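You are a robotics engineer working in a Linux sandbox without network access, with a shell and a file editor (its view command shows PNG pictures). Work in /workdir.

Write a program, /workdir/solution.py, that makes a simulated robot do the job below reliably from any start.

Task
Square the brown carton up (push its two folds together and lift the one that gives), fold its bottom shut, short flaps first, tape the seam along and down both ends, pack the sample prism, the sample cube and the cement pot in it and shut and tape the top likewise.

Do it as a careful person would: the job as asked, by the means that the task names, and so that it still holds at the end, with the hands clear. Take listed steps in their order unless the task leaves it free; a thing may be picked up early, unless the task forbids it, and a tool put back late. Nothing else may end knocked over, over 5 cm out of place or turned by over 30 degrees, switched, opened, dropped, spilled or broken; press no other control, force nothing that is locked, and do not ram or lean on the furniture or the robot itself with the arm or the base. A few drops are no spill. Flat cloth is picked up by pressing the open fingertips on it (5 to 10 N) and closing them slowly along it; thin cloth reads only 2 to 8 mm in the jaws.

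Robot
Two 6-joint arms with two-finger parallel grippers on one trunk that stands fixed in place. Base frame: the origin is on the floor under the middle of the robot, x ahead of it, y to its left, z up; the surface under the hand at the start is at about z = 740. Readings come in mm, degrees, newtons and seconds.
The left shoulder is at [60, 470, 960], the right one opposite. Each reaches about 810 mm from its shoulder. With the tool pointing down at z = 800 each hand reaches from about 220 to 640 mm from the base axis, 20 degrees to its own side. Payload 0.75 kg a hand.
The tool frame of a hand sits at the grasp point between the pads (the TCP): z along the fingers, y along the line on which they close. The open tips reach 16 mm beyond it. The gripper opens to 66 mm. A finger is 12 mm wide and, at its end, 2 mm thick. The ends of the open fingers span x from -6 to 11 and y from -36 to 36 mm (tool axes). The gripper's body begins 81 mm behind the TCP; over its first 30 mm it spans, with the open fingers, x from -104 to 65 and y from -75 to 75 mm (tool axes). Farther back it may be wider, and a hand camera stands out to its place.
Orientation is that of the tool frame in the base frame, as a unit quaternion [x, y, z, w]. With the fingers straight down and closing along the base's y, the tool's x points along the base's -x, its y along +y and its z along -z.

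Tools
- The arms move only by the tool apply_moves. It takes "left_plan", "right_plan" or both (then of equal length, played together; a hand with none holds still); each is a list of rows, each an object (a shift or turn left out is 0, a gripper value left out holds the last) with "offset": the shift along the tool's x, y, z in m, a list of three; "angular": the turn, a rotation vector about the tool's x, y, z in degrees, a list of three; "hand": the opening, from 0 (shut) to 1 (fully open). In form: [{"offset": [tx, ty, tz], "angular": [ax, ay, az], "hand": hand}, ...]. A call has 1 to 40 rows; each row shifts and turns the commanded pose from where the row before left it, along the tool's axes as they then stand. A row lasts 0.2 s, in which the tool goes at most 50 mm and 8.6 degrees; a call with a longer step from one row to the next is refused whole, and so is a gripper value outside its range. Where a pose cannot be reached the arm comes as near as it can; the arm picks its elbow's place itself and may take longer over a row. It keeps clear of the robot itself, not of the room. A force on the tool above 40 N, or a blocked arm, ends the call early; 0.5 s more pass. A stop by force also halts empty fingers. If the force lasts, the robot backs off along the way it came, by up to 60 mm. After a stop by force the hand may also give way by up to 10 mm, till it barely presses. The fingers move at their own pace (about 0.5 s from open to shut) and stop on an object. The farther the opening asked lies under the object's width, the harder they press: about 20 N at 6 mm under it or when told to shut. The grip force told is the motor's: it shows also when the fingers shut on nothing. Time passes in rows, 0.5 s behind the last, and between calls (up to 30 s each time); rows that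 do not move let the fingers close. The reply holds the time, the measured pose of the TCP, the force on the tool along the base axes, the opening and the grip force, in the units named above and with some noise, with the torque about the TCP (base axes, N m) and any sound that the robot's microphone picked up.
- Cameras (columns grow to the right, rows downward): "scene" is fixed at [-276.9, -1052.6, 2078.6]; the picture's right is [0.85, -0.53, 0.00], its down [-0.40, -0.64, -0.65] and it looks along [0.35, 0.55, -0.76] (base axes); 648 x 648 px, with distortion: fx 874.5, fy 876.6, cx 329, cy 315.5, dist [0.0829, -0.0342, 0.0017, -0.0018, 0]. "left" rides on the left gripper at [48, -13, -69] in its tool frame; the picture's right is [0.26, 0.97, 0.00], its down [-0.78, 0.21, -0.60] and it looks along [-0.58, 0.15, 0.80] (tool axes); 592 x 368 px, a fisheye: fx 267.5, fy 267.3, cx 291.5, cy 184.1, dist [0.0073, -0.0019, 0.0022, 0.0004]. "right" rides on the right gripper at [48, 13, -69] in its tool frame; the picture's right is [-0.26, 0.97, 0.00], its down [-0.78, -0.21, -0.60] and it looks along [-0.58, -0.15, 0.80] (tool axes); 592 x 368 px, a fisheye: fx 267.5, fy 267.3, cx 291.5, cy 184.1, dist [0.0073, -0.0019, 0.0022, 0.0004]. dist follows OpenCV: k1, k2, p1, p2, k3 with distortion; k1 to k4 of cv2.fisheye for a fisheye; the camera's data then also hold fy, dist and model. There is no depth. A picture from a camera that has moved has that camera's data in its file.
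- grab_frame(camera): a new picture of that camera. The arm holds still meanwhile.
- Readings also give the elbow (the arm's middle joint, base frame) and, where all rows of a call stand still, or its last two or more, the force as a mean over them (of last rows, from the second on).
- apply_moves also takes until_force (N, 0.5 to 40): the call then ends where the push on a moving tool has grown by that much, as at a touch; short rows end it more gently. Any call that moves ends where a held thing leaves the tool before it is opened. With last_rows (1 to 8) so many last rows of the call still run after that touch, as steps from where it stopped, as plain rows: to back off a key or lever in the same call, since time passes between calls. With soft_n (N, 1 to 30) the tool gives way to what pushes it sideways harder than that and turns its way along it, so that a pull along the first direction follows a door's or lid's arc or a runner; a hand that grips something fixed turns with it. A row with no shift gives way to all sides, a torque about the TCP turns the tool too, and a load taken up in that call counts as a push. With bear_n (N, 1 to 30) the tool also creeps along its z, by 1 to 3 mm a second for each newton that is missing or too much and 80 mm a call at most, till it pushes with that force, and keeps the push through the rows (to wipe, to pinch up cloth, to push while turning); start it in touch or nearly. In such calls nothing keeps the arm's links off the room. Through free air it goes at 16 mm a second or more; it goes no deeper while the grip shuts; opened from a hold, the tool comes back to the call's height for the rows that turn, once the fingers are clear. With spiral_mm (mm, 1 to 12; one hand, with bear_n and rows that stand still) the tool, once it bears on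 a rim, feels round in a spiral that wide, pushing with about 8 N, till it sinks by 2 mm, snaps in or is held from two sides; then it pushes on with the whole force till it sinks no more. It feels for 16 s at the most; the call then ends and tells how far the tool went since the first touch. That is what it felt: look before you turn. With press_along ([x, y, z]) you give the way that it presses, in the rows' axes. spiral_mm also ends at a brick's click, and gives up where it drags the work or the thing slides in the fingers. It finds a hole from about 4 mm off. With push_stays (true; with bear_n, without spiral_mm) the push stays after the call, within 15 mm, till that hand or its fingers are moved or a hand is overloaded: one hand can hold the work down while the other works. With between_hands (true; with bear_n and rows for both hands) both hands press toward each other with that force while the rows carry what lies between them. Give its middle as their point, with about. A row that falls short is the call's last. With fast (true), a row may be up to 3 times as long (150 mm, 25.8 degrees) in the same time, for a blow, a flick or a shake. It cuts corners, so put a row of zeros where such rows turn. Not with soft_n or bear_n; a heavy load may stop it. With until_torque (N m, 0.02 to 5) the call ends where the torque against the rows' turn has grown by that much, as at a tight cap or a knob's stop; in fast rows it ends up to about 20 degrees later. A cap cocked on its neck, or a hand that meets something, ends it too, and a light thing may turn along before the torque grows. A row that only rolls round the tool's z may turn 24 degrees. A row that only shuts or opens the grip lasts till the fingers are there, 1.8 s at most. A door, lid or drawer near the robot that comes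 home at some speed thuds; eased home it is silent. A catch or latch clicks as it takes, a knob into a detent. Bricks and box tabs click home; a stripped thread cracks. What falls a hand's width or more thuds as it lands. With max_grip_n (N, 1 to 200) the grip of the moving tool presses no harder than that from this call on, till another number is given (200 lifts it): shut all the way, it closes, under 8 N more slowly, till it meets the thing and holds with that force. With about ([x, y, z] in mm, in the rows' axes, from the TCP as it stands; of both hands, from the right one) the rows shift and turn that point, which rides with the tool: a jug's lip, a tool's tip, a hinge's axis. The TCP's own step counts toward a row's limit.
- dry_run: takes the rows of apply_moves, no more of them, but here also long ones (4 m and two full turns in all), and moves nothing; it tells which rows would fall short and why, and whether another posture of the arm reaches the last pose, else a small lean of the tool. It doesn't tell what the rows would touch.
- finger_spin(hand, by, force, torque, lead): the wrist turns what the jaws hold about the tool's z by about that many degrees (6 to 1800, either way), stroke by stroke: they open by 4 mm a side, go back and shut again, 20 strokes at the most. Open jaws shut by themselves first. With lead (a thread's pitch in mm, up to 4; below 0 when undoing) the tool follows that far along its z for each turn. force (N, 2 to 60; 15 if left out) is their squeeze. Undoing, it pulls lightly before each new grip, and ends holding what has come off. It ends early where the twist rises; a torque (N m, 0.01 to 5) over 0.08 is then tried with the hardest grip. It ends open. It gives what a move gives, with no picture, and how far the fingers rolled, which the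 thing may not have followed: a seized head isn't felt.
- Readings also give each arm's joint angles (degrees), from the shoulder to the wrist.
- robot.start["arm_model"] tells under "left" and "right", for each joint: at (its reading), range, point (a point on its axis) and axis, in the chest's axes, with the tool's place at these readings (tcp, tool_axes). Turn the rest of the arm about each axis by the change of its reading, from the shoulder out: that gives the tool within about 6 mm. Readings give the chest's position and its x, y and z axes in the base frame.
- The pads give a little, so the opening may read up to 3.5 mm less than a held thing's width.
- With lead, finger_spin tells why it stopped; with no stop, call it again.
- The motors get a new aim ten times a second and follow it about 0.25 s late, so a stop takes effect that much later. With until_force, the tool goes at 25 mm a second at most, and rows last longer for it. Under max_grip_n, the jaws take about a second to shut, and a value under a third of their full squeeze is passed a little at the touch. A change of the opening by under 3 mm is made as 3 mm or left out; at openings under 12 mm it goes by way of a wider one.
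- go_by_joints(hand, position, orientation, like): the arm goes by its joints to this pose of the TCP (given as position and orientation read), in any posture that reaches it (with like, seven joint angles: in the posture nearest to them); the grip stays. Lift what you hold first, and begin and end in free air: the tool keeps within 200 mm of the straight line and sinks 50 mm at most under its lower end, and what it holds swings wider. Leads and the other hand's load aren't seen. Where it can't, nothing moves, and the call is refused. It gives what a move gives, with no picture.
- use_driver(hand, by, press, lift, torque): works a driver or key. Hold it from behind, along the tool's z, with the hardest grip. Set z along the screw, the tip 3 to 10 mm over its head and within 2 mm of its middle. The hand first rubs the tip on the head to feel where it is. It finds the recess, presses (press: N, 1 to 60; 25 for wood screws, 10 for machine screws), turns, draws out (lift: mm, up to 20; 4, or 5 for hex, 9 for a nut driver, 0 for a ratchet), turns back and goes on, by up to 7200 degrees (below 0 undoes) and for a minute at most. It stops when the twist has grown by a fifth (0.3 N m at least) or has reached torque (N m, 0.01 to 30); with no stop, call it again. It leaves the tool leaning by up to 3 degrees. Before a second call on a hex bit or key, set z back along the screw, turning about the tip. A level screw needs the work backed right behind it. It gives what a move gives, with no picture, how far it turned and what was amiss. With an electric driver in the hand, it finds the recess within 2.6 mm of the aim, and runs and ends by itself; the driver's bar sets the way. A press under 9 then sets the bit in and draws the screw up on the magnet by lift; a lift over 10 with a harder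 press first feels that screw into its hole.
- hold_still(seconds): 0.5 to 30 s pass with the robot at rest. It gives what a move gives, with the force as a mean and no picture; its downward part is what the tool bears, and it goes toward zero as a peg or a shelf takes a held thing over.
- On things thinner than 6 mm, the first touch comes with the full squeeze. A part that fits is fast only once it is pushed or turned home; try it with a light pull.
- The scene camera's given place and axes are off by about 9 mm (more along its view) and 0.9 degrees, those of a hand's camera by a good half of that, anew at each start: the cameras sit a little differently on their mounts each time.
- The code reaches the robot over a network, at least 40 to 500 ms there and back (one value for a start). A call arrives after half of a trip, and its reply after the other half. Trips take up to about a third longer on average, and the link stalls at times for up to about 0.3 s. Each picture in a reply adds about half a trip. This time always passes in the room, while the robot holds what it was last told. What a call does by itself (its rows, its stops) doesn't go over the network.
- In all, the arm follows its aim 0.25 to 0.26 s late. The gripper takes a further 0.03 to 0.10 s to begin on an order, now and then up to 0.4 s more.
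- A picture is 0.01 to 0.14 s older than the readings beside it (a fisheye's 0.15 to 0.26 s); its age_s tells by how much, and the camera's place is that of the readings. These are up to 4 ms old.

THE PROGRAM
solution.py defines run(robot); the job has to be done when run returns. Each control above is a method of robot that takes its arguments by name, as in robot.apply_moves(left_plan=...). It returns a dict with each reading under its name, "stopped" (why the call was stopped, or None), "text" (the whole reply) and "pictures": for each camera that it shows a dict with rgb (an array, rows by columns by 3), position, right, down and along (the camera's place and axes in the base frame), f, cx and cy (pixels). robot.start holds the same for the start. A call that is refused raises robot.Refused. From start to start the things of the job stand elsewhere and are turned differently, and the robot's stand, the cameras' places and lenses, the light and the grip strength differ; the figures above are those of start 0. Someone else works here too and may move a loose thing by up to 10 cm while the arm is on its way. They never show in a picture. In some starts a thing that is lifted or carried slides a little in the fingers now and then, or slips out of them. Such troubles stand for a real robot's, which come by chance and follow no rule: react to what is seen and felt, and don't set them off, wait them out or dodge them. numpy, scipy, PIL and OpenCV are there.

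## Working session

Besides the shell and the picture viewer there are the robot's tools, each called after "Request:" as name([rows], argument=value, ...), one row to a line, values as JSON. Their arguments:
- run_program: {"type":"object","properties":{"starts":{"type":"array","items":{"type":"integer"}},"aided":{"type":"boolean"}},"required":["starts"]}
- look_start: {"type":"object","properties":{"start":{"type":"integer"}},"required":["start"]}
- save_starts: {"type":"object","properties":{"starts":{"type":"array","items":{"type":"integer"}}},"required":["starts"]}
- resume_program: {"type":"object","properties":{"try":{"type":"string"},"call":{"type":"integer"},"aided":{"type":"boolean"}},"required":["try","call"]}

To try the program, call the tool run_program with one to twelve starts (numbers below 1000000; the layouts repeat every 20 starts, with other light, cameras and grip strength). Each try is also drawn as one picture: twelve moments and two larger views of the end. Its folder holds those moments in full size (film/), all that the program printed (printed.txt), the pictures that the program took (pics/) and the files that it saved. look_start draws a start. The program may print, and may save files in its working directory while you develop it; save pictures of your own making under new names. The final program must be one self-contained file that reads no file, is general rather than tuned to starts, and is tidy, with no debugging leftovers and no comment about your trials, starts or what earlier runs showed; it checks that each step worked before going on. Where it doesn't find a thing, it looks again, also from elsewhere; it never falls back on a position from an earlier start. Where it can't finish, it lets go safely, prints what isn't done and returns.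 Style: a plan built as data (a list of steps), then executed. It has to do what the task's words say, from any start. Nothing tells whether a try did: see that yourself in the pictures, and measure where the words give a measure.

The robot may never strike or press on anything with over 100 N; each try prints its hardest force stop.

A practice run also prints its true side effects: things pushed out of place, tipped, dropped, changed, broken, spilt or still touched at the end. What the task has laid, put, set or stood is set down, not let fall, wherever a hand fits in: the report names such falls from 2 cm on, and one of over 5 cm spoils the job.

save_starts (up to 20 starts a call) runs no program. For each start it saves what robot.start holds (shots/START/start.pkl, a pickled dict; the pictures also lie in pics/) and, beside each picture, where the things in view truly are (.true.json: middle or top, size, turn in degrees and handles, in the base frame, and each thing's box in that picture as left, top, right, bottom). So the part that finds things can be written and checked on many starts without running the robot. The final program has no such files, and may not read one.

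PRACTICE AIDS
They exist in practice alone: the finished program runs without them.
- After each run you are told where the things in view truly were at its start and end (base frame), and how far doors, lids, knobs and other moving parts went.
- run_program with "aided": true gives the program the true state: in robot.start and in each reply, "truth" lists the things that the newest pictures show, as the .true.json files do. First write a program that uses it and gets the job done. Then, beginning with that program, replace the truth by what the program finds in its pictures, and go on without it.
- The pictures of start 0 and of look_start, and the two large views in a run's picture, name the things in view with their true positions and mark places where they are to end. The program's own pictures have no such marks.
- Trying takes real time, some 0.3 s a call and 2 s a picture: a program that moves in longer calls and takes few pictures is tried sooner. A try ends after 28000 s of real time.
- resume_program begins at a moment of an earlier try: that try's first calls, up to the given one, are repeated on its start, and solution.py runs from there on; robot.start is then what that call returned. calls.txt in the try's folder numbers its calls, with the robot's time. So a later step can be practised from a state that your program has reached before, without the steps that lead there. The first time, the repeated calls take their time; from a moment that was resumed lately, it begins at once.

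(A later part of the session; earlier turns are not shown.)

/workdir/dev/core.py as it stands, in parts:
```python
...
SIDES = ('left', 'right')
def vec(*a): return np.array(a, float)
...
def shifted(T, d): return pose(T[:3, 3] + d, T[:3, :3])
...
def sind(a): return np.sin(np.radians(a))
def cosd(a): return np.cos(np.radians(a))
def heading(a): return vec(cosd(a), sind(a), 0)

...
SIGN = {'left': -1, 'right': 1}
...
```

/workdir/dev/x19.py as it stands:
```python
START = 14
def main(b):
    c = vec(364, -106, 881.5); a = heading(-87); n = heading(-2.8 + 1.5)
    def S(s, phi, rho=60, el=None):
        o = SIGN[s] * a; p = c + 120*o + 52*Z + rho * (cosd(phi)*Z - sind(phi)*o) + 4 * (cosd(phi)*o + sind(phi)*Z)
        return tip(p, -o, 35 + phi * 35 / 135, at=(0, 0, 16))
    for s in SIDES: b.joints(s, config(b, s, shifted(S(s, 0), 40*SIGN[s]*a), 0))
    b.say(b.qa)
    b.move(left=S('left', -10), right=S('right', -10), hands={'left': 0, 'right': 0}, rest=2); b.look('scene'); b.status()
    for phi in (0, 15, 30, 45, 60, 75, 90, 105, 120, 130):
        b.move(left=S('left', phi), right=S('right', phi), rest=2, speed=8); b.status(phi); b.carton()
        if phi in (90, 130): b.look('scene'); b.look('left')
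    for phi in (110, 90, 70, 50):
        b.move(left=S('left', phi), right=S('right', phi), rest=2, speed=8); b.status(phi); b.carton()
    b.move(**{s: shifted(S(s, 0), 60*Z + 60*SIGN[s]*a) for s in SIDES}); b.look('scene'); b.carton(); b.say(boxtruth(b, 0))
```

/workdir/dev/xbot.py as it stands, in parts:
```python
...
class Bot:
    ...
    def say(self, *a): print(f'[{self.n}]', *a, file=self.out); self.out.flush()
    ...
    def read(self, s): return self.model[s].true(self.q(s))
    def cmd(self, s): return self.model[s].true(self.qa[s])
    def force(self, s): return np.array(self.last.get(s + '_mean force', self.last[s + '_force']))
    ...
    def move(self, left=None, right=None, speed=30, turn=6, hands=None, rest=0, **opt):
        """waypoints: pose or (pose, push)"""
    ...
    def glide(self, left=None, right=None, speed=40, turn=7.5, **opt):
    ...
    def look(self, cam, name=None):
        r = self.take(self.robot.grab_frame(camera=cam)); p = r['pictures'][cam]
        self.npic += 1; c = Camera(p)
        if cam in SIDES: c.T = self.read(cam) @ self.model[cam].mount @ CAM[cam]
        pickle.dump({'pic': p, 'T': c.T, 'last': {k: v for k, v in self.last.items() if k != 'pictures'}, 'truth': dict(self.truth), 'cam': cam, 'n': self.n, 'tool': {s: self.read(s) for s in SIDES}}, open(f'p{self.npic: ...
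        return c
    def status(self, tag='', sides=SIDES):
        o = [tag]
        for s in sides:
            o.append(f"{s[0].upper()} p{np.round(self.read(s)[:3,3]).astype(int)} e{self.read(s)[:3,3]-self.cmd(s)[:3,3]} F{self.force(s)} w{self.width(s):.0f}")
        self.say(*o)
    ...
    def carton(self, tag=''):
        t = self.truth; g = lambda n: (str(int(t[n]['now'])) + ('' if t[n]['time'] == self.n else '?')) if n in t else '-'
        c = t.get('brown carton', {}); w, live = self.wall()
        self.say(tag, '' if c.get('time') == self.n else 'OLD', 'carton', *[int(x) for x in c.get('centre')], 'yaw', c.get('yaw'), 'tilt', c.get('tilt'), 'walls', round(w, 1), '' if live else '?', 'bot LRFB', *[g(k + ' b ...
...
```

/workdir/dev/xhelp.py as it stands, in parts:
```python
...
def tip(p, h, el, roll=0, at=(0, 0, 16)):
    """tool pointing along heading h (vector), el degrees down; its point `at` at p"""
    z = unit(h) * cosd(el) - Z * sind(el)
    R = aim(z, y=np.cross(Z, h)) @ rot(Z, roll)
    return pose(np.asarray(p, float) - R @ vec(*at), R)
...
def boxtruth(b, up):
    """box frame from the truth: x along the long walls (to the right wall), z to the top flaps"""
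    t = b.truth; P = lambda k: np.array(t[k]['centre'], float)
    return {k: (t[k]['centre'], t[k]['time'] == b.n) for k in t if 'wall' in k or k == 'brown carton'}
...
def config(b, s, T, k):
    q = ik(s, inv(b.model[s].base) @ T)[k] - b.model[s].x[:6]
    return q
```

View /workdir/tmp/s.png

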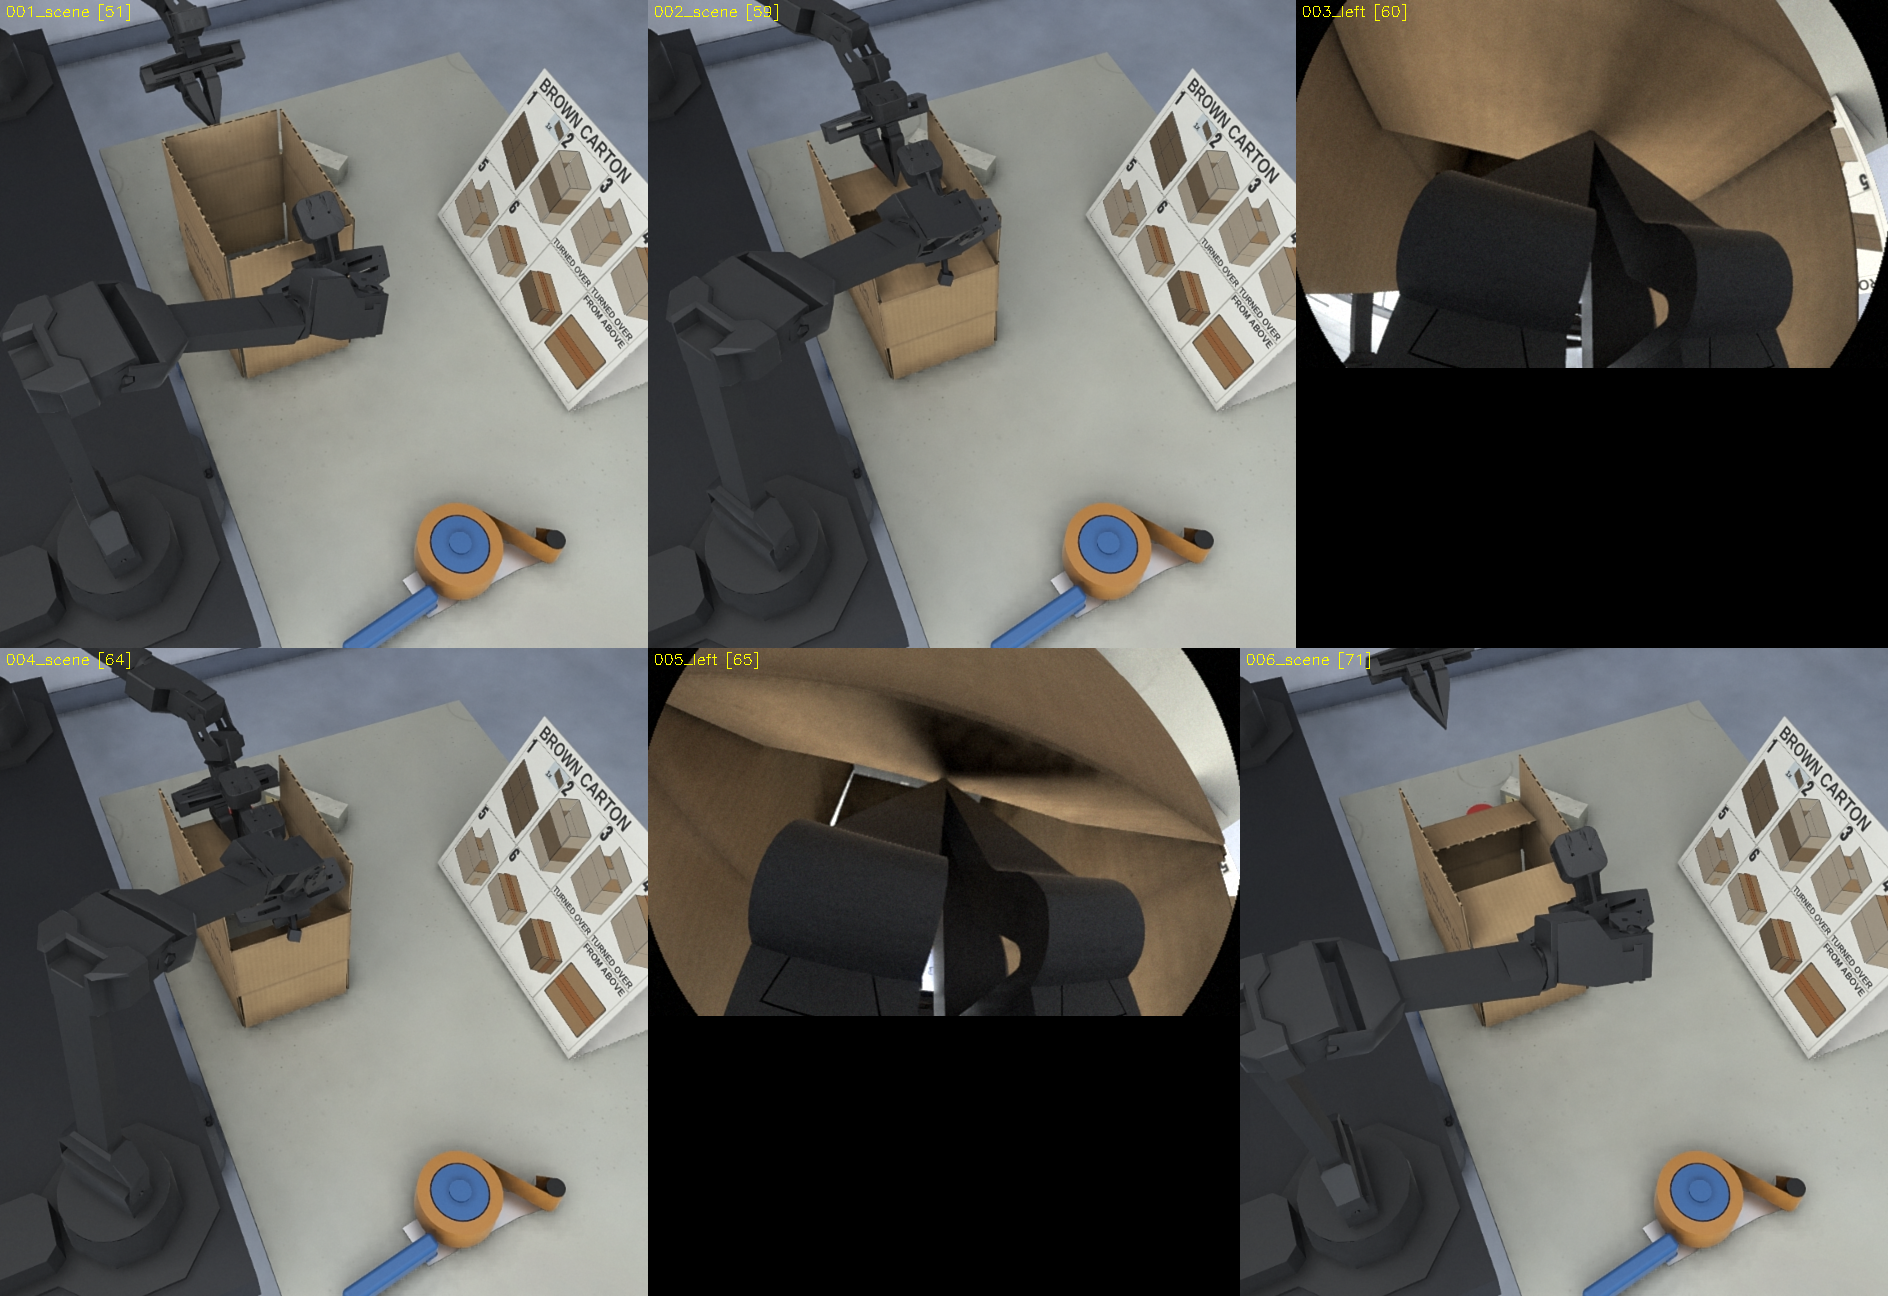

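```bash
cd /workdir
cat > dev/x20.py <<'EOF'
START = 14
def main(b):
    c = vec(361.5, -104, 881.5); a = heading(-87.5); n = heading(2.5)
    def pt(o, phi, rho, al): return c + al*a + 85*o + 55.5*Z + rho * (cosd(phi)*Z - sind(phi)*o) + 5 * (cosd(phi)*o + sind(phi)*Z)
    L = lambda p: tip(p, heading(-35), 35, roll=-90, at=(2.5, 0, 16)); R = lambda p: tip(p, heading(110), 50, roll=0, at=(0, 0, 16))
    l = lambda phi, rho=65: L(pt(-n, phi, rho, 65)); r = lambda phi, rho=55: R(pt(n, phi, rho + (90 - phi) / 9, 80))
    b.say([config(b, 'left', l(0), k) for k in (0, 1)], [config(b, 'right', r(0), k) for k in (0, 1)])
    b.glide(left=config(b, 'left', shifted(l(0), -50*n + 60*Z), 0), right=config(b, 'right', shifted(r(0), 40*n + 70*Z + 40*a), 0))
    b.move(left=l(-15), right=r(-15), rest=2); b.look('scene'); b.status(); b.carton()
    for phi, f in ((0, 0), (15, 1.5), (30, 3), (45, 4), (60, 4), (75, 5), (85, 6), (90, 7)):
        b.move(left=(l(phi), f*(cosd(phi)*n - sind(phi)*Z)), right=(r(phi), f*(-cosd(phi)*n - sind(phi)*Z)), rest=2, speed=8); b.status(phi); b.carton()
    b.look('scene'); b.look('left'); b.look('right')
    b.move(left=(shifted(l(90, 95), 2*Z), -3*Z), speed=8, rest=1); b.status('across'); b.carton()
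    b.move(left=(l(90, 95), -9*Z), speed=8, rest=1); b.status('press'); b.carton()
    b.move(right=shifted(r(90), 30*Z), speed=8); b.move(right=shifted(r(90), 100*Z + 100*a)); b.status('alone'); b.carton(); b.look('scene'); b.look('left')
EOF
dev/go x20.py 31 71
```

```text
runs/031_start14 call 71
```

Request:
resume_program(try="runs/031_start14", call=71, aided=true)

```text
start 14: the program ran to its end; ended at 138 s after 20 calls; force stops 0; side effects: sp carton is still touched; picture: runs/032_start14/film.png
truly, at the start (base frame, mm): brown carton middle [400.0, -165.0, 742.0], turned -90.0 degrees; sample prism middle [536.0, 168.0, 760.0], turned -50.0 degrees; brown carton inside top [350.0, -165.0, 828.0], turned -90.0 degrees; sample cube middle [318.0, 72.0, 765.0], turned -53.0 degrees; cement pot middle [417.0, 162.0, 763.0], turned 175.0 degrees; brown carton back wall middle [400.0, -335.0, 752.0], turned to 178.0 degrees (shut 90.0, open 0.0); brown carton right wall middle [400.0, -370.0, 745.0], turned to 2.0 degrees (shut 90.0, open 0.0); brown carton back top flap middle [499.0, -335.0, 752.0], turned to 0.0 degrees (shut 90.0, open 0.0); brown carton back bottom flap middle [301.0, -335.0, 752.0], turned to 0.0 degrees (shut 90.0, open 0.0); brown carton right top flap middle [495.0, -370.0, 745.0], turned to -0.0 degrees (shut 90.0, open 0.0); brown carton right bottom flap middle [305.0, -370.0, 745.0], turned to -0.0 degrees (shut 90.0, open 0.0); brown carton left wall middle [400.0, -130.0, 749.0], turned to 2.0 degrees (shut 90.0, open 0.0); brown carton front top flap middle [499.0, -165.0, 742.0], turned to 0.0 degrees (shut 90.0, open 0.0); brown carton front bottom flap middle [301.0, -165.0, 742.0], turned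 to 0.0 degrees (shut 90.0, open 0.0); brown carton left top flap middle [495.0, -130.0, 749.0], turned to 0.0 degrees (shut 90.0, open 0.0); brown carton left bottom flap middle [305.0, -130.0, 749.0], turned to 0.0 degrees (shut 90.0, open 0.0)
truly, at the end (base frame, mm): brown carton middle [312.0, -106.0, 881.0], turned -105.0 degrees; sample prism middle [536.0, 168.0, 760.0], turned -50.0 degrees; brown carton inside top [395.0, -129.0, 931.0], turned -105.0 degrees; sample cube middle [310.0, 70.0, 765.0], turned -59.0 degrees; cement pot middle [417.0, 162.0, 763.0], turned 175.0 degrees; brown carton front bottom flap middle [313.0, -106.0, 980.0], turned to 1.5 degrees (shut 90.0, open 0.0); brown carton right bottom flap middle [375.0, -208.0, 947.0], turned to 71.2 degrees (shut 90.0, open 0.0); brown carton right wall middle [363.0, -248.0, 881.0], turned to 89.0 degrees (shut 90.0, open 0.0); brown carton front top flap middle [311.0, -106.0, 783.0], turned to -1.4 degrees (shut 90.0, open 0.0); brown carton right top flap middle [363.0, -248.0, 787.0], turned to -0.0 degrees (shut 90.0, open 0.0); brown carton left bottom flap middle [416.0, -51.0, 949.0], turned to 68.7 degrees (shut 90.0, open 0.0); brown carton back bottom flap middle [478.0, -154.0, 980.0], turned to 1.5 degrees (shut 90.0, open 0.0); brown carton back wall middle [479.0, -154.0, 881.0], turned to 91.0 degrees (shut 90.0, open 0.0); brown carton left wall middle [427.0, -12.0, 881.0], turned to 89.0 degrees (shut 90.0, open 0.0); brown carton back top flap middle [478.0, -154.0, 783.0], turned to 0.6 degrees (shut 90.0, open 0.0); brown carton left top flap middle [427.0, -12.0, 787.0], turned to 0.0 degrees (shut 90.0, open 0.0)
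truly, parts that move: brown carton back wall turns from 90 (shut) to 0 (open) degrees: 178 at the start, 90.2 to 178 on the way, 91 at the end; brown carton right wall turns from 90 (shut) to 0 (open) degrees: 2 at the start, 2 to 89.8 on the way, 89 at the end; brown carton back top flap turns from 90 (shut) to 0 (open) degrees: 0 at the start, -2.6 to 5.5 on the way, 0.6 at the end; brown carton back bottom flap turns from 90 (shut) to 0 (open) degrees: 0 at the start, -3.2 to 7.1 on the way, 1.5 at the end; brown carton right top flap turns from 90 (shut) to 0 (open) degrees: -0 at the start, -0 to -0 on the way, -0 at the end; brown carton right bottom flap turns from 90 (shut) to 0 (open) degrees: -0 at the start, -0 to 132 on the way, 71.2 at the end; brown carton left wall turns from 90 (shut) to 0 (open) degrees: 2 at the start, 2 to 89.8 on the way, 89 at the end; brown carton front top flap turns from 90 (shut) to 0 (open) degrees: 0 at the start, -3 to 6.4 on the way, -1.4 at the end
```

```bash
cd /workdir && dev/lg; python3 dev/show.py 32 c3
```

```text
[71] [array([ 84.1,  42.7,  50.3, -51.9,  54.1, 154.2]), array([ 84.1,  42.7,  50.3, 128.1, -55.5, -25.8])] [array([ 22. ,  25.3,  72.7,  34.6,  85.2, -94.4]), array([  22. ,   25.3,   72.7, -145.4,  -82.8,   85.6])]
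[74]  L p[ 251 -165 1012] e[ 2.9 -0.5  4. ] F[-0.5 -0.5  1.5] w0 R p[ 478 -189 1002] e[  2.4   0.3 -10.4] F[7.3 3.  0.3] w0
[74]   carton 269 -110 881 yaw -85.0 tilt 90 walls 87.2  bot LRFB 68 71 -1 -1 top 0 0 1 0
[75] 0 L p[ 260 -165 1011] e[-4.7 -1.7  0.3] F[-1.4  4.1 -0.2] w0 R p[ 462 -191 1005] e[ 3.1 -1.7 -9.1] F[7.4 2.  0.9] w0
[75]   carton 269 -110 881 yaw -86.0 tilt 90 walls 87.9  bot LRFB 68 71 0 1 top 0 0 1 0
[76] 15 L p[ 266 -168 1010] e[-16.5  -5.    0.1] F[-6.2  7.1  0.3] w0 R p[ 449 -195 1005] e[ 7.2 -4.1 -6.9] F[12.   1.7  1.5] w0
[76]   carton 276 -99 881 yaw -92.0 tilt 90 walls 89.8  bot LRFB 68 71 6 6 top 0 0 1 0
[77] 30 L p[ 259 -174 1001] e[-39.6 -12.6  -4.4] F[-11.4   8.    0.4] w0 R p[ 441 -201 1005] e[ 14.4 -10.2  -0.6] F[16.3  1.1  5.5] w0
[77]   carton 275 -96 881 yaw -96.0 tilt 90 walls 89.8  bot LRFB 68 71 6 7 top 0 0 3 0
[78] 45 L p[ 252 -182  994] e[-60.5 -20.6  -2. ] F[-15.4   4.    3.8] w0 R p[ 436 -206 1005] e[ 21.8 -14.    9.7] F[20.3  0.4 13.1] w0
[78]   carton 271 -97 882 yaw -96.0 tilt 90 walls 89.8  bot LRFB 68 71 6 7 top 0 0 6 -2
[79]   ! {'stopped': 'stopped in row 5 (left hand): the arm was blocked (hand on something outside); the commanded pose is now the m'}
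[79] 60 L p[ 244 -188  978] e[ 0.8 -1.7 11.7] F[-17.4   2.3   4.8] w0 R p[ 434 -207 1005] e[ 28.5 -15.   22.1] F[22.9  0.8 22.1] w0
[79]   carton 270 -95 881 yaw -98.0 tilt 90 walls 89.7  bot LRFB 68 71 2 6 top 0 0 0 0
[80] 75 L p[ 258 -186  975] e[-73.4 -26.    7.2] F[-14.3   7.7   0.9] w0 R p[ 445 -216 1003] e[ 45.4 -24.2  34. ] F[15.4  1.1 13.2] w0
[80]   carton 283 -99 883 yaw -99.0 tilt 90 walls 89.8  bot LRFB 68 71 6 7 top 0 0 -2 4
[81] 85 L p[ 258 -188  967] e[-75.9 -27.2   9.7] F[-15.    3.3   3.6] w0 R p[ 448 -218  999] e[ 49.9 -26.1  39.7] F[15.8  0.4 16.8] w0
[81]   carton 285 -100 883 yaw -99.0 tilt 90 walls 89.8  bot LRFB 68 71 6 7 top 0 0 -3 5
[82] 90 L p[ 258 -187  958] e[-77.2 -27.2   6.7] F[-14.4   0.5   4.4] w0 R p[ 450 -220  995] e[ 51.1 -27.5  40.6] F[14.9 -0.2 17.4] w0
[82]   carton 285 -100 883 yaw -99.0 tilt 90 walls 89.8  bot LRFB 68 71 6 7 top 0 0 -2 5
[86]   ! {'stopped': 'stopped in row 4 (left hand): the arm was blocked (hand on something outside); the commanded pose is now the m'}
[86] across L p[ 254 -192  954] e[ 0.8 -2.1 11.7] F[ 0.5 -4.6 -0.5] w0 R p[ 451 -221  995] e[ 52.3 -28.4  41. ] F[-1.4 -0.5  0.5] w0
[86]   carton 285 -98 881 yaw -100.0 tilt 90 walls 89.4  bot LRFB 68 71 1 5 top 0 0 0 1
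[87]   ! {'stopped': 'stopped in row 17 (left hand): the arm was blocked; the commanded pose is now the measured one'}
[87] press L p[ 275 -191  945] e[ 0.9 -2.2 11.8] F[-0.1  5.   0.3] w0 R p[ 465 -240  997] e[ 66.9 -48.2  42.3] F[-1.1 -0.3  0. ] w0
[87]   carton 313 -106 881 yaw -105.0 tilt 90 walls 89.4  bot LRFB 68 71 1 5 top 0 0 -2 0
[89] alone L p[ 273 -191  945] e[-0.3 -2.2 11. ] F[-0.2 -0.7 -0.2] w0 R p[ 437 -340 1090] e[ 34.6 -47.3  35.9] F[-0.4  0.2 -2. ] w0
[89]   carton 312 -106 881 yaw -105.0 tilt 90 walls 89.0  bot LRFB 68 71 1 1 top 0 0 -1 0
```

View /workdir/tmp/s.png

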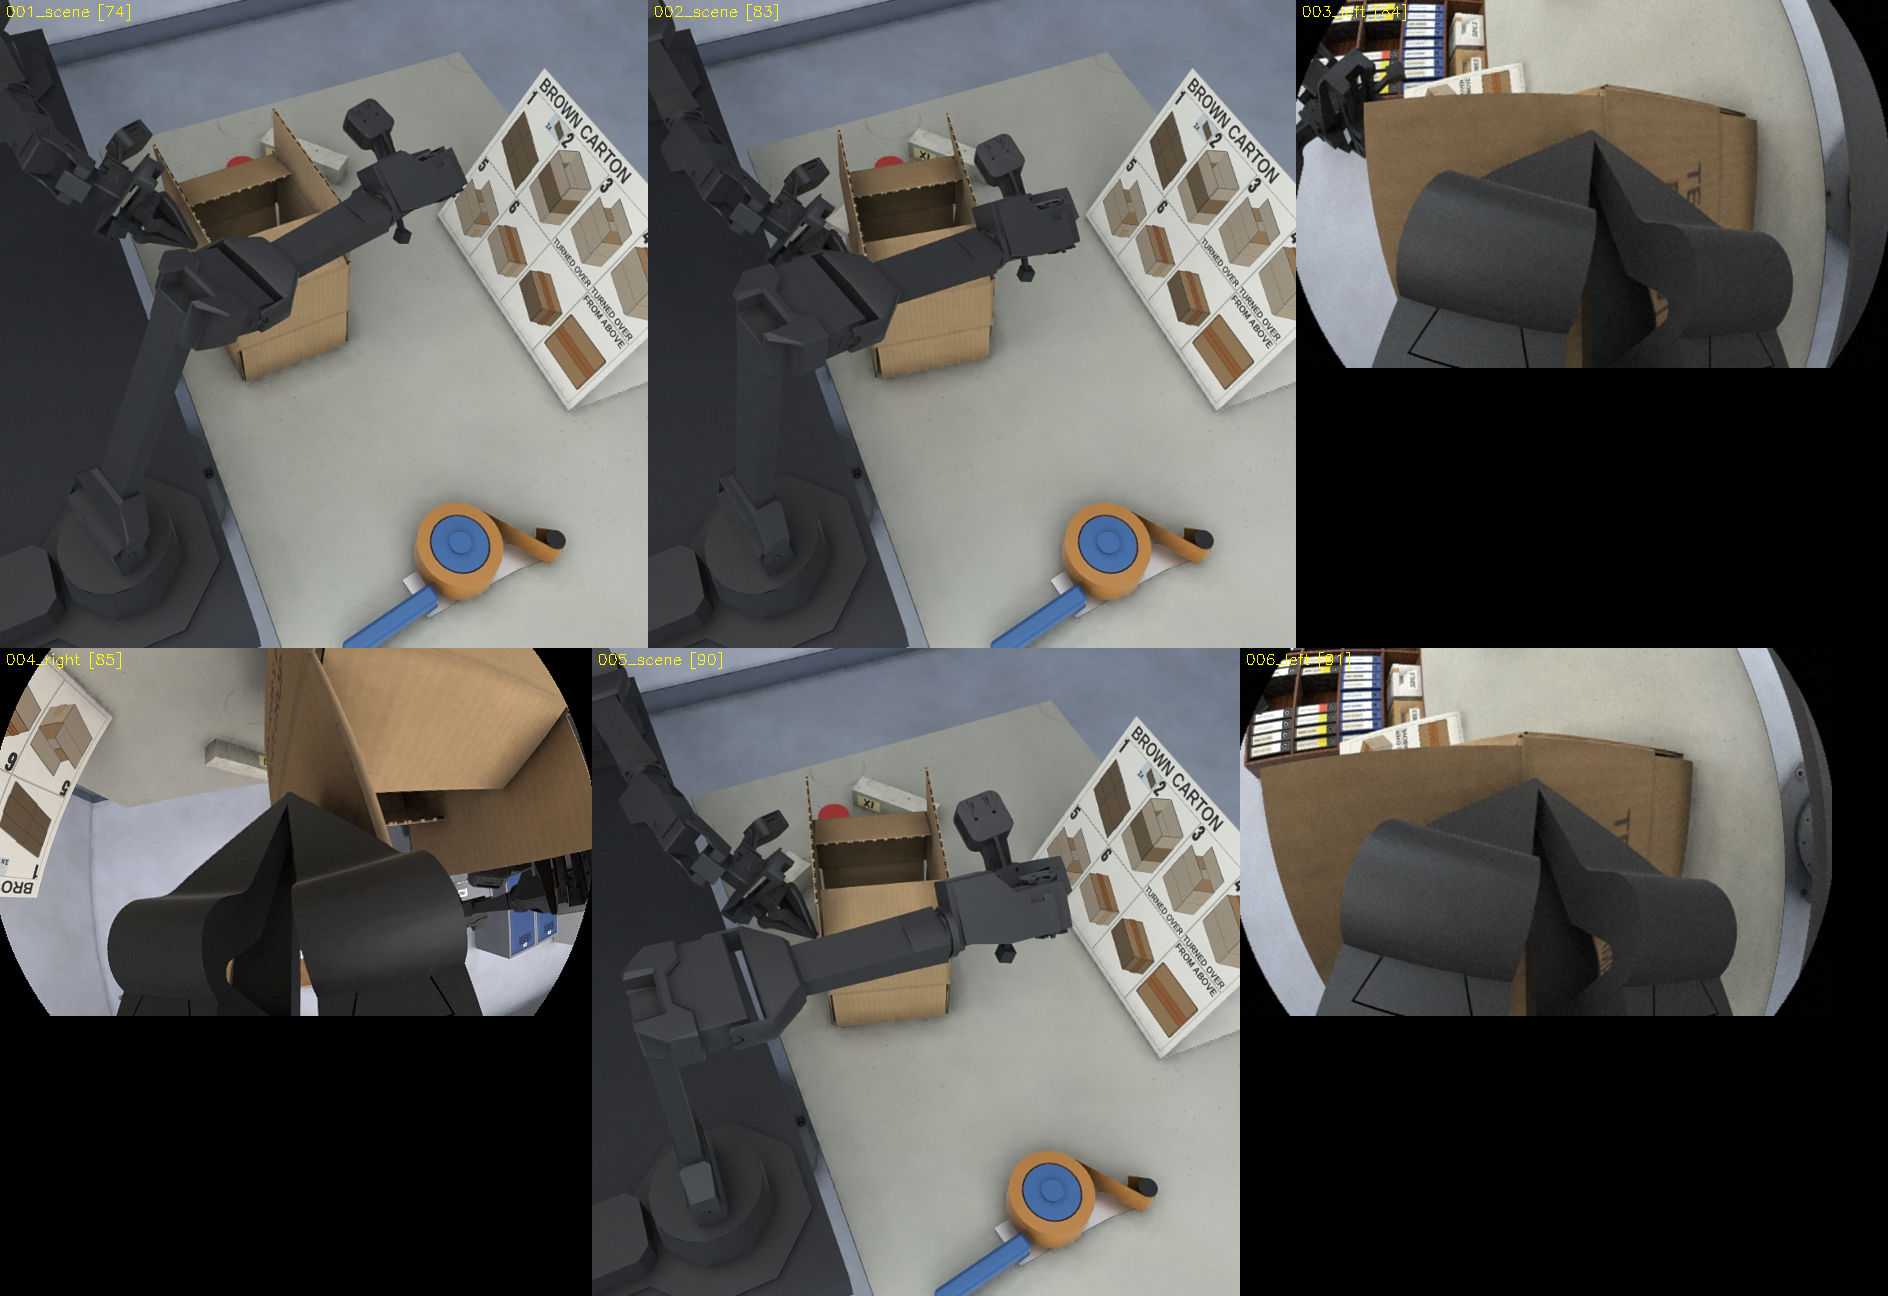

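```bash
cd /workdir
cat > dev/x21.py <<'EOF'
START = 14
def main(b):
    c = vec(361.5, -104, 881.5); a = heading(-87.3)
    def S(s, phi, rho=60, el=None):
        o = SIGN[s] * a; p = c + 120*o + 52*Z + rho * (cosd(phi)*Z - sind(phi)*o) + 4 * (cosd(phi)*o + sind(phi)*Z)
        return tip(p, -o, 35 + phi * 35 / 135 + max(0, phi - 130) * .3, at=(0, 0, 16))
    b.look('scene')
    for phi in (136, 142, 148, 154, 160):
        b.move(left=S('left', phi), right=S('right', phi), rest=2, speed=8); b.status(phi); b.carton()
        if max(abs(b.force(s)[2]) for s in SIDES) > 12: break
    b.look('scene'); b.look('left')
    for phi in (130, 110, 90, 70, 50):
        b.move(left=S('left', phi), right=S('right', phi), rest=2, speed=8); b.status(phi); b.carton()
    b.move(**{s: shifted(S(s, 0), 60*Z + 60*SIGN[s]*a) for s in SIDES}); b.look('scene'); b.carton(); b.say(boxtruth(b, 0))
EOF
dev/go x21.py 31 63
```

```text
runs/031_start14 call 63
```

Request:
resume_program(try="runs/031_start14", call=63, aided=true)

```text
start 14: the program ran to its end; ended at 114 s after 15 calls; force stops 0; side effects: none; picture: runs/033_start14/film.png
truly, at the start (base frame, mm): brown carton middle [400.0, -165.0, 742.0], turned -90.0 degrees; sample prism middle [536.0, 168.0, 760.0], turned -50.0 degrees; brown carton inside top [350.0, -165.0, 828.0], turned -90.0 degrees; sample cube middle [318.0, 72.0, 765.0], turned -53.0 degrees; cement pot middle [417.0, 162.0, 763.0], turned 175.0 degrees; brown carton back wall middle [400.0, -335.0, 752.0], turned to 178.0 degrees (shut 90.0, open 0.0); brown carton right wall middle [400.0, -370.0, 745.0], turned to 2.0 degrees (shut 90.0, open 0.0); brown carton back top flap middle [499.0, -335.0, 752.0], turned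 to 0.0 degrees (shut 90.0, open 0.0); brown carton back bottom flap middle [301.0, -335.0, 752.0], turned to 0.0 degrees (shut 90.0, open 0.0); brown carton right top flap middle [495.0, -370.0, 745.0], turned to -0.0 degrees (shut 90.0, open 0.0); brown carton right bottom flap middle [305.0, -370.0, 745.0], turned to -0.0 degrees (shut 90.0, open 0.0); brown carton left wall middle [400.0, -130.0, 749.0], turned to 2.0 degrees (shut 90.0, open 0.0); brown carton front top flap middle [499.0, -165.0, 742.0], turned to 0.0 degrees (shut 90.0, open 0.0); brown carton front bottom flap middle [301.0, -165.0, 742.0], turned to 0.0 degrees (shut 90.0, open 0.0); brown carton left top flap middle [495.0, -130.0, 749.0], turned to 0.0 degrees (shut 90.0, open 0.0); brown carton left bottom flap middle [305.0, -130.0, 749.0], turned to 0.0 degrees (shut 90.0, open 0.0)
truly, at the end (base frame, mm): brown carton middle [280.0, -109.0, 881.0], turned -88.0 degrees; sample prism middle [536.0, 168.0, 760.0], turned -50.0 degrees; brown carton inside top [367.0, -105.0, 931.0], turned -88.0 degrees; sample cube middle [310.0, 70.0, 765.0], turned -59.0 degrees; cement pot middle [417.0, 162.0, 763.0], turned 175.0 degrees; brown carton right bottom flap middle [371.0, -185.0, 931.0], turned to 93.5 degrees (shut 90.0, open 0.0); brown carton left bottom flap middle [363.0, -28.0, 931.0], turned to 92.9 degrees (shut 90.0, open 0.0); brown carton right wall middle [372.0, -228.0, 881.0], turned to 89.0 degrees (shut 90.0, open 0.0); brown carton left wall middle [362.0, 15.0, 881.0], turned to 89.0 degrees (shut 90.0, open 0.0); brown carton back bottom flap middle [455.0, -104.0, 980.0], turned to -1.4 degrees (shut 90.0, open 0.0); brown carton front bottom flap middle [279.0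, -109.0, 980.0], turned to -1.4 degrees (shut 90.0, open 0.0); brown carton back wall middle [454.0, -104.0, 881.0], turned to 91.0 degrees (shut 90.0, open 0.0); brown carton right top flap middle [372.0, -228.0, 787.0], turned to -0.0 degrees (shut 90.0, open 0.0); brown carton left top flap middle [362.0, 15.0, 787.0], turned to 0.0 degrees (shut 90.0, open 0.0); brown carton back top flap middle [454.0, -104.0, 783.0], turned to 0.0 degrees (shut 90.0, open 0.0); brown carton front top flap middle [281.0, -109.0, 783.0], turned to 1.4 degrees (shut 90.0, open 0.0)
truly, parts that move: brown carton back wall turns from 90 (shut) to 0 (open) degrees: 178 at the start, 90.6 to 178 on the way, 91 at the end; brown carton right wall turns from 90 (shut) to 0 (open) degrees: 2 at the start, 2 to 89.4 on the way, 89 at the end; brown carton back top flap turns from 90 (shut) to 0 (open) degrees: 0 at the start, -1.4 to 0.5 on the way, 0 at the end; brown carton back bottom flap turns from 90 (shut) to 0 (open) degrees: 0 at the start, -3.2 to 0 on the way, -1.4 at the end; brown carton right top flap turns from 90 (shut) to 0 (open) degrees: -0 at the start, -0 to -0 on the way, -0 at the end; brown carton right bottom flap turns from 90 (shut) to 0 (open) degrees: -0 at the start, -0 to 162.3 on the way, 93.5 at the end; brown carton left wall turns from 90 (shut) to 0 (open) degrees: 2 at the start, 2 to 89.4 on the way, 89 at the end; brown carton front top flap turns from 90 (shut) to 0 (open) degrees: 0 at the start, 0 to 2.3 on the way, 1.4 at the end
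```

```bash
cd /workdir && dev/lg
```

```text
[65] 136 L p[355 -27 912] e[-3.  -2.8  4.1] F[-3.   2.2  1.9] w0 R p[ 364 -181  912] e[-1.2  3.6  3.5] F[-2.7 -0.2  1.9] w0
[65]   carton 274 -105 881 yaw -87.0 tilt 90 walls 87.6  bot LRFB 136 137 -1 -1 top 0 0 2 -1
[66] 142 L p[354 -24 908] e[-3.5 -4.   3.7] F[-3.3  2.5  1.1] w0 R p[ 363 -184  907] e[-2.2  3.4  2.5] F[-3.  -0.4  1.3] w0
[66]   carton 274 -105 881 yaw -87.0 tilt 90 walls 87.6  bot LRFB 141 143 -1 -1 top 0 0 2 -1
[67] 148 L p[356 -18 904] e[-1.6 -1.8  4. ] F[-3.1  5.3  0.8] w0 R p[ 365 -191  902] e[-0.3  1.1  1.9] F[-2.8 -2.5  0.8] w0
[67]   carton 274 -105 881 yaw -87.0 tilt 90 walls 87.6  bot LRFB 149 151 -1 -1 top 0 0 2 -1
[68] 154 L p[360 -11 901] e[3.  1.  4.2] F[-3.6  9.2  1.7] w0 R p[ 370 -198  901] e[ 3.8 -2.3  3.5] F[-1.9 -4.8  1.2] w0
[68]   carton 275 -107 881 yaw -87.0 tilt 90 walls 87.7  bot LRFB 159 159 -1 -1 top 0 0 1 0
[69] 160 L p[368 -10 904] e[11.  -2.6  9.9] F[-3.4 13.6 -2.5] w0 R p[ 376 -202  903] e[10.3 -0.6  8.7] F[ -1.2 -11.2   1. ] w0
[69]   carton 282 -108 883 yaw -88.0 tilt 90 walls 89.4  bot LRFB 161 162 -1 -1 top 0 0 0 0
[72] 130 L p[356 -30 903] e[-1.5 -3.3 -9.6] F[ 3.5 -7.5  0.2] w0 R p[ 364 -177  909] e[-1.   3.7 -3.7] F[3.6 3.8 0.2] w0
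[72]   carton 280 -109 881 yaw -88.0 tilt 90 walls 89.1  bot LRFB 141 134 -1 -1 top 0 0 1 0
[73] 110 L p[358 -38 921] e[ -0.4  -2.9 -10.5] F[ 4.1 -6.9  0.3] w0 R p[ 365 -171  925] e[-0.1  2.  -5.7] F[ 2.5  2.5 -1.1] w0
[73]   carton 280 -109 881 yaw -88.0 tilt 90 walls 89.1  bot LRFB 123 118 -1 -1 top 0 0 1 0
[74] 90 L p[359 -38 939] e[  0.3  -2.4 -11.7] F[ 4.1 -5.8  0.1] w0 R p[ 366 -170  947] e[ 0.9  2.8 -4.4] F[ 3.7  2.8 -0.7] w0
[74]   carton 280 -109 881 yaw -88.0 tilt 90 walls 89.1  bot LRFB 104 98 -1 -1 top 0 0 1 0
[75] 70 L p[358 -32 960] e[ -0.4  -2.8 -10.8] F[ 3.9 -5.4 -0.2] w0 R p[ 366 -177  966] e[ 1.4  1.6 -4.9] F[ 4.   2.6 -0.5] w0
[75]   carton 280 -109 881 yaw -88.0 tilt 90 walls 89.0  bot LRFB 92 93 -1 -1 top 0 0 1 0
[76] 50 L p[357 -19 976] e[ -0.2  -2.5 -11. ] F[ 3.7 -5.3  0.2] w0 R p[ 367 -189  984] e[ 1.5  1.8 -2.9] F[ 3.4  2.4 -0.6] w0
[76]   carton 280 -109 881 yaw -88.0 tilt 90 walls 89.0  bot LRFB 92 93 -1 -1 top 0 0 1 0
[78]   carton 280 -109 881 yaw -88.0 tilt 90 walls 89.0  bot LRFB 92 93 -1 -1 top 0 0 1 0
[78] {'brown carton': ([280.0, -109.0, 881.0], True), 'back wall': ([454.0, -104.0, 881.0], True), 'right wall': ([372.0, -228.0, 881.0], True), 'left wall': ([362.0, 15.0, 881.0], True)}
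```

```bash
cd /workdir
sed -i 's/c = vec(361.5, -104, 881.5); a = heading(-87.5); n = heading(2.5)/c = vec(367, -106.5, 881.5); a = heading(-88); n = heading(2)/; s/shifted(l(0), -50\*n + 60\*Z)/shifted(l(0), -50*n + 80*Z)/; s/40\*n + 70\*Z + 40\*a/50*n + 70*Z + 60*a/' dev/x20.py
python3 - <<'EOF'
s=open('/workdir/dev/x20.py').read()
s=s.replace("    b.glide(left=config", "    b.move(**{s: shifted(b.cmd(s), 40*Z) for s in SIDES})\n    b.glide(left=config")
s=s.replace("b.move(left=l(-15), right=r(-15), rest=2); b.look('scene')", "b.carton(); b.move(left=l(-15), right=r(-20), rest=2); b.look('scene')")
open('/workdir/dev/x20.py','w').write(s)
EOF
dev/go x20.py 33 78
```

```text
runs/033_start14 call 78
```

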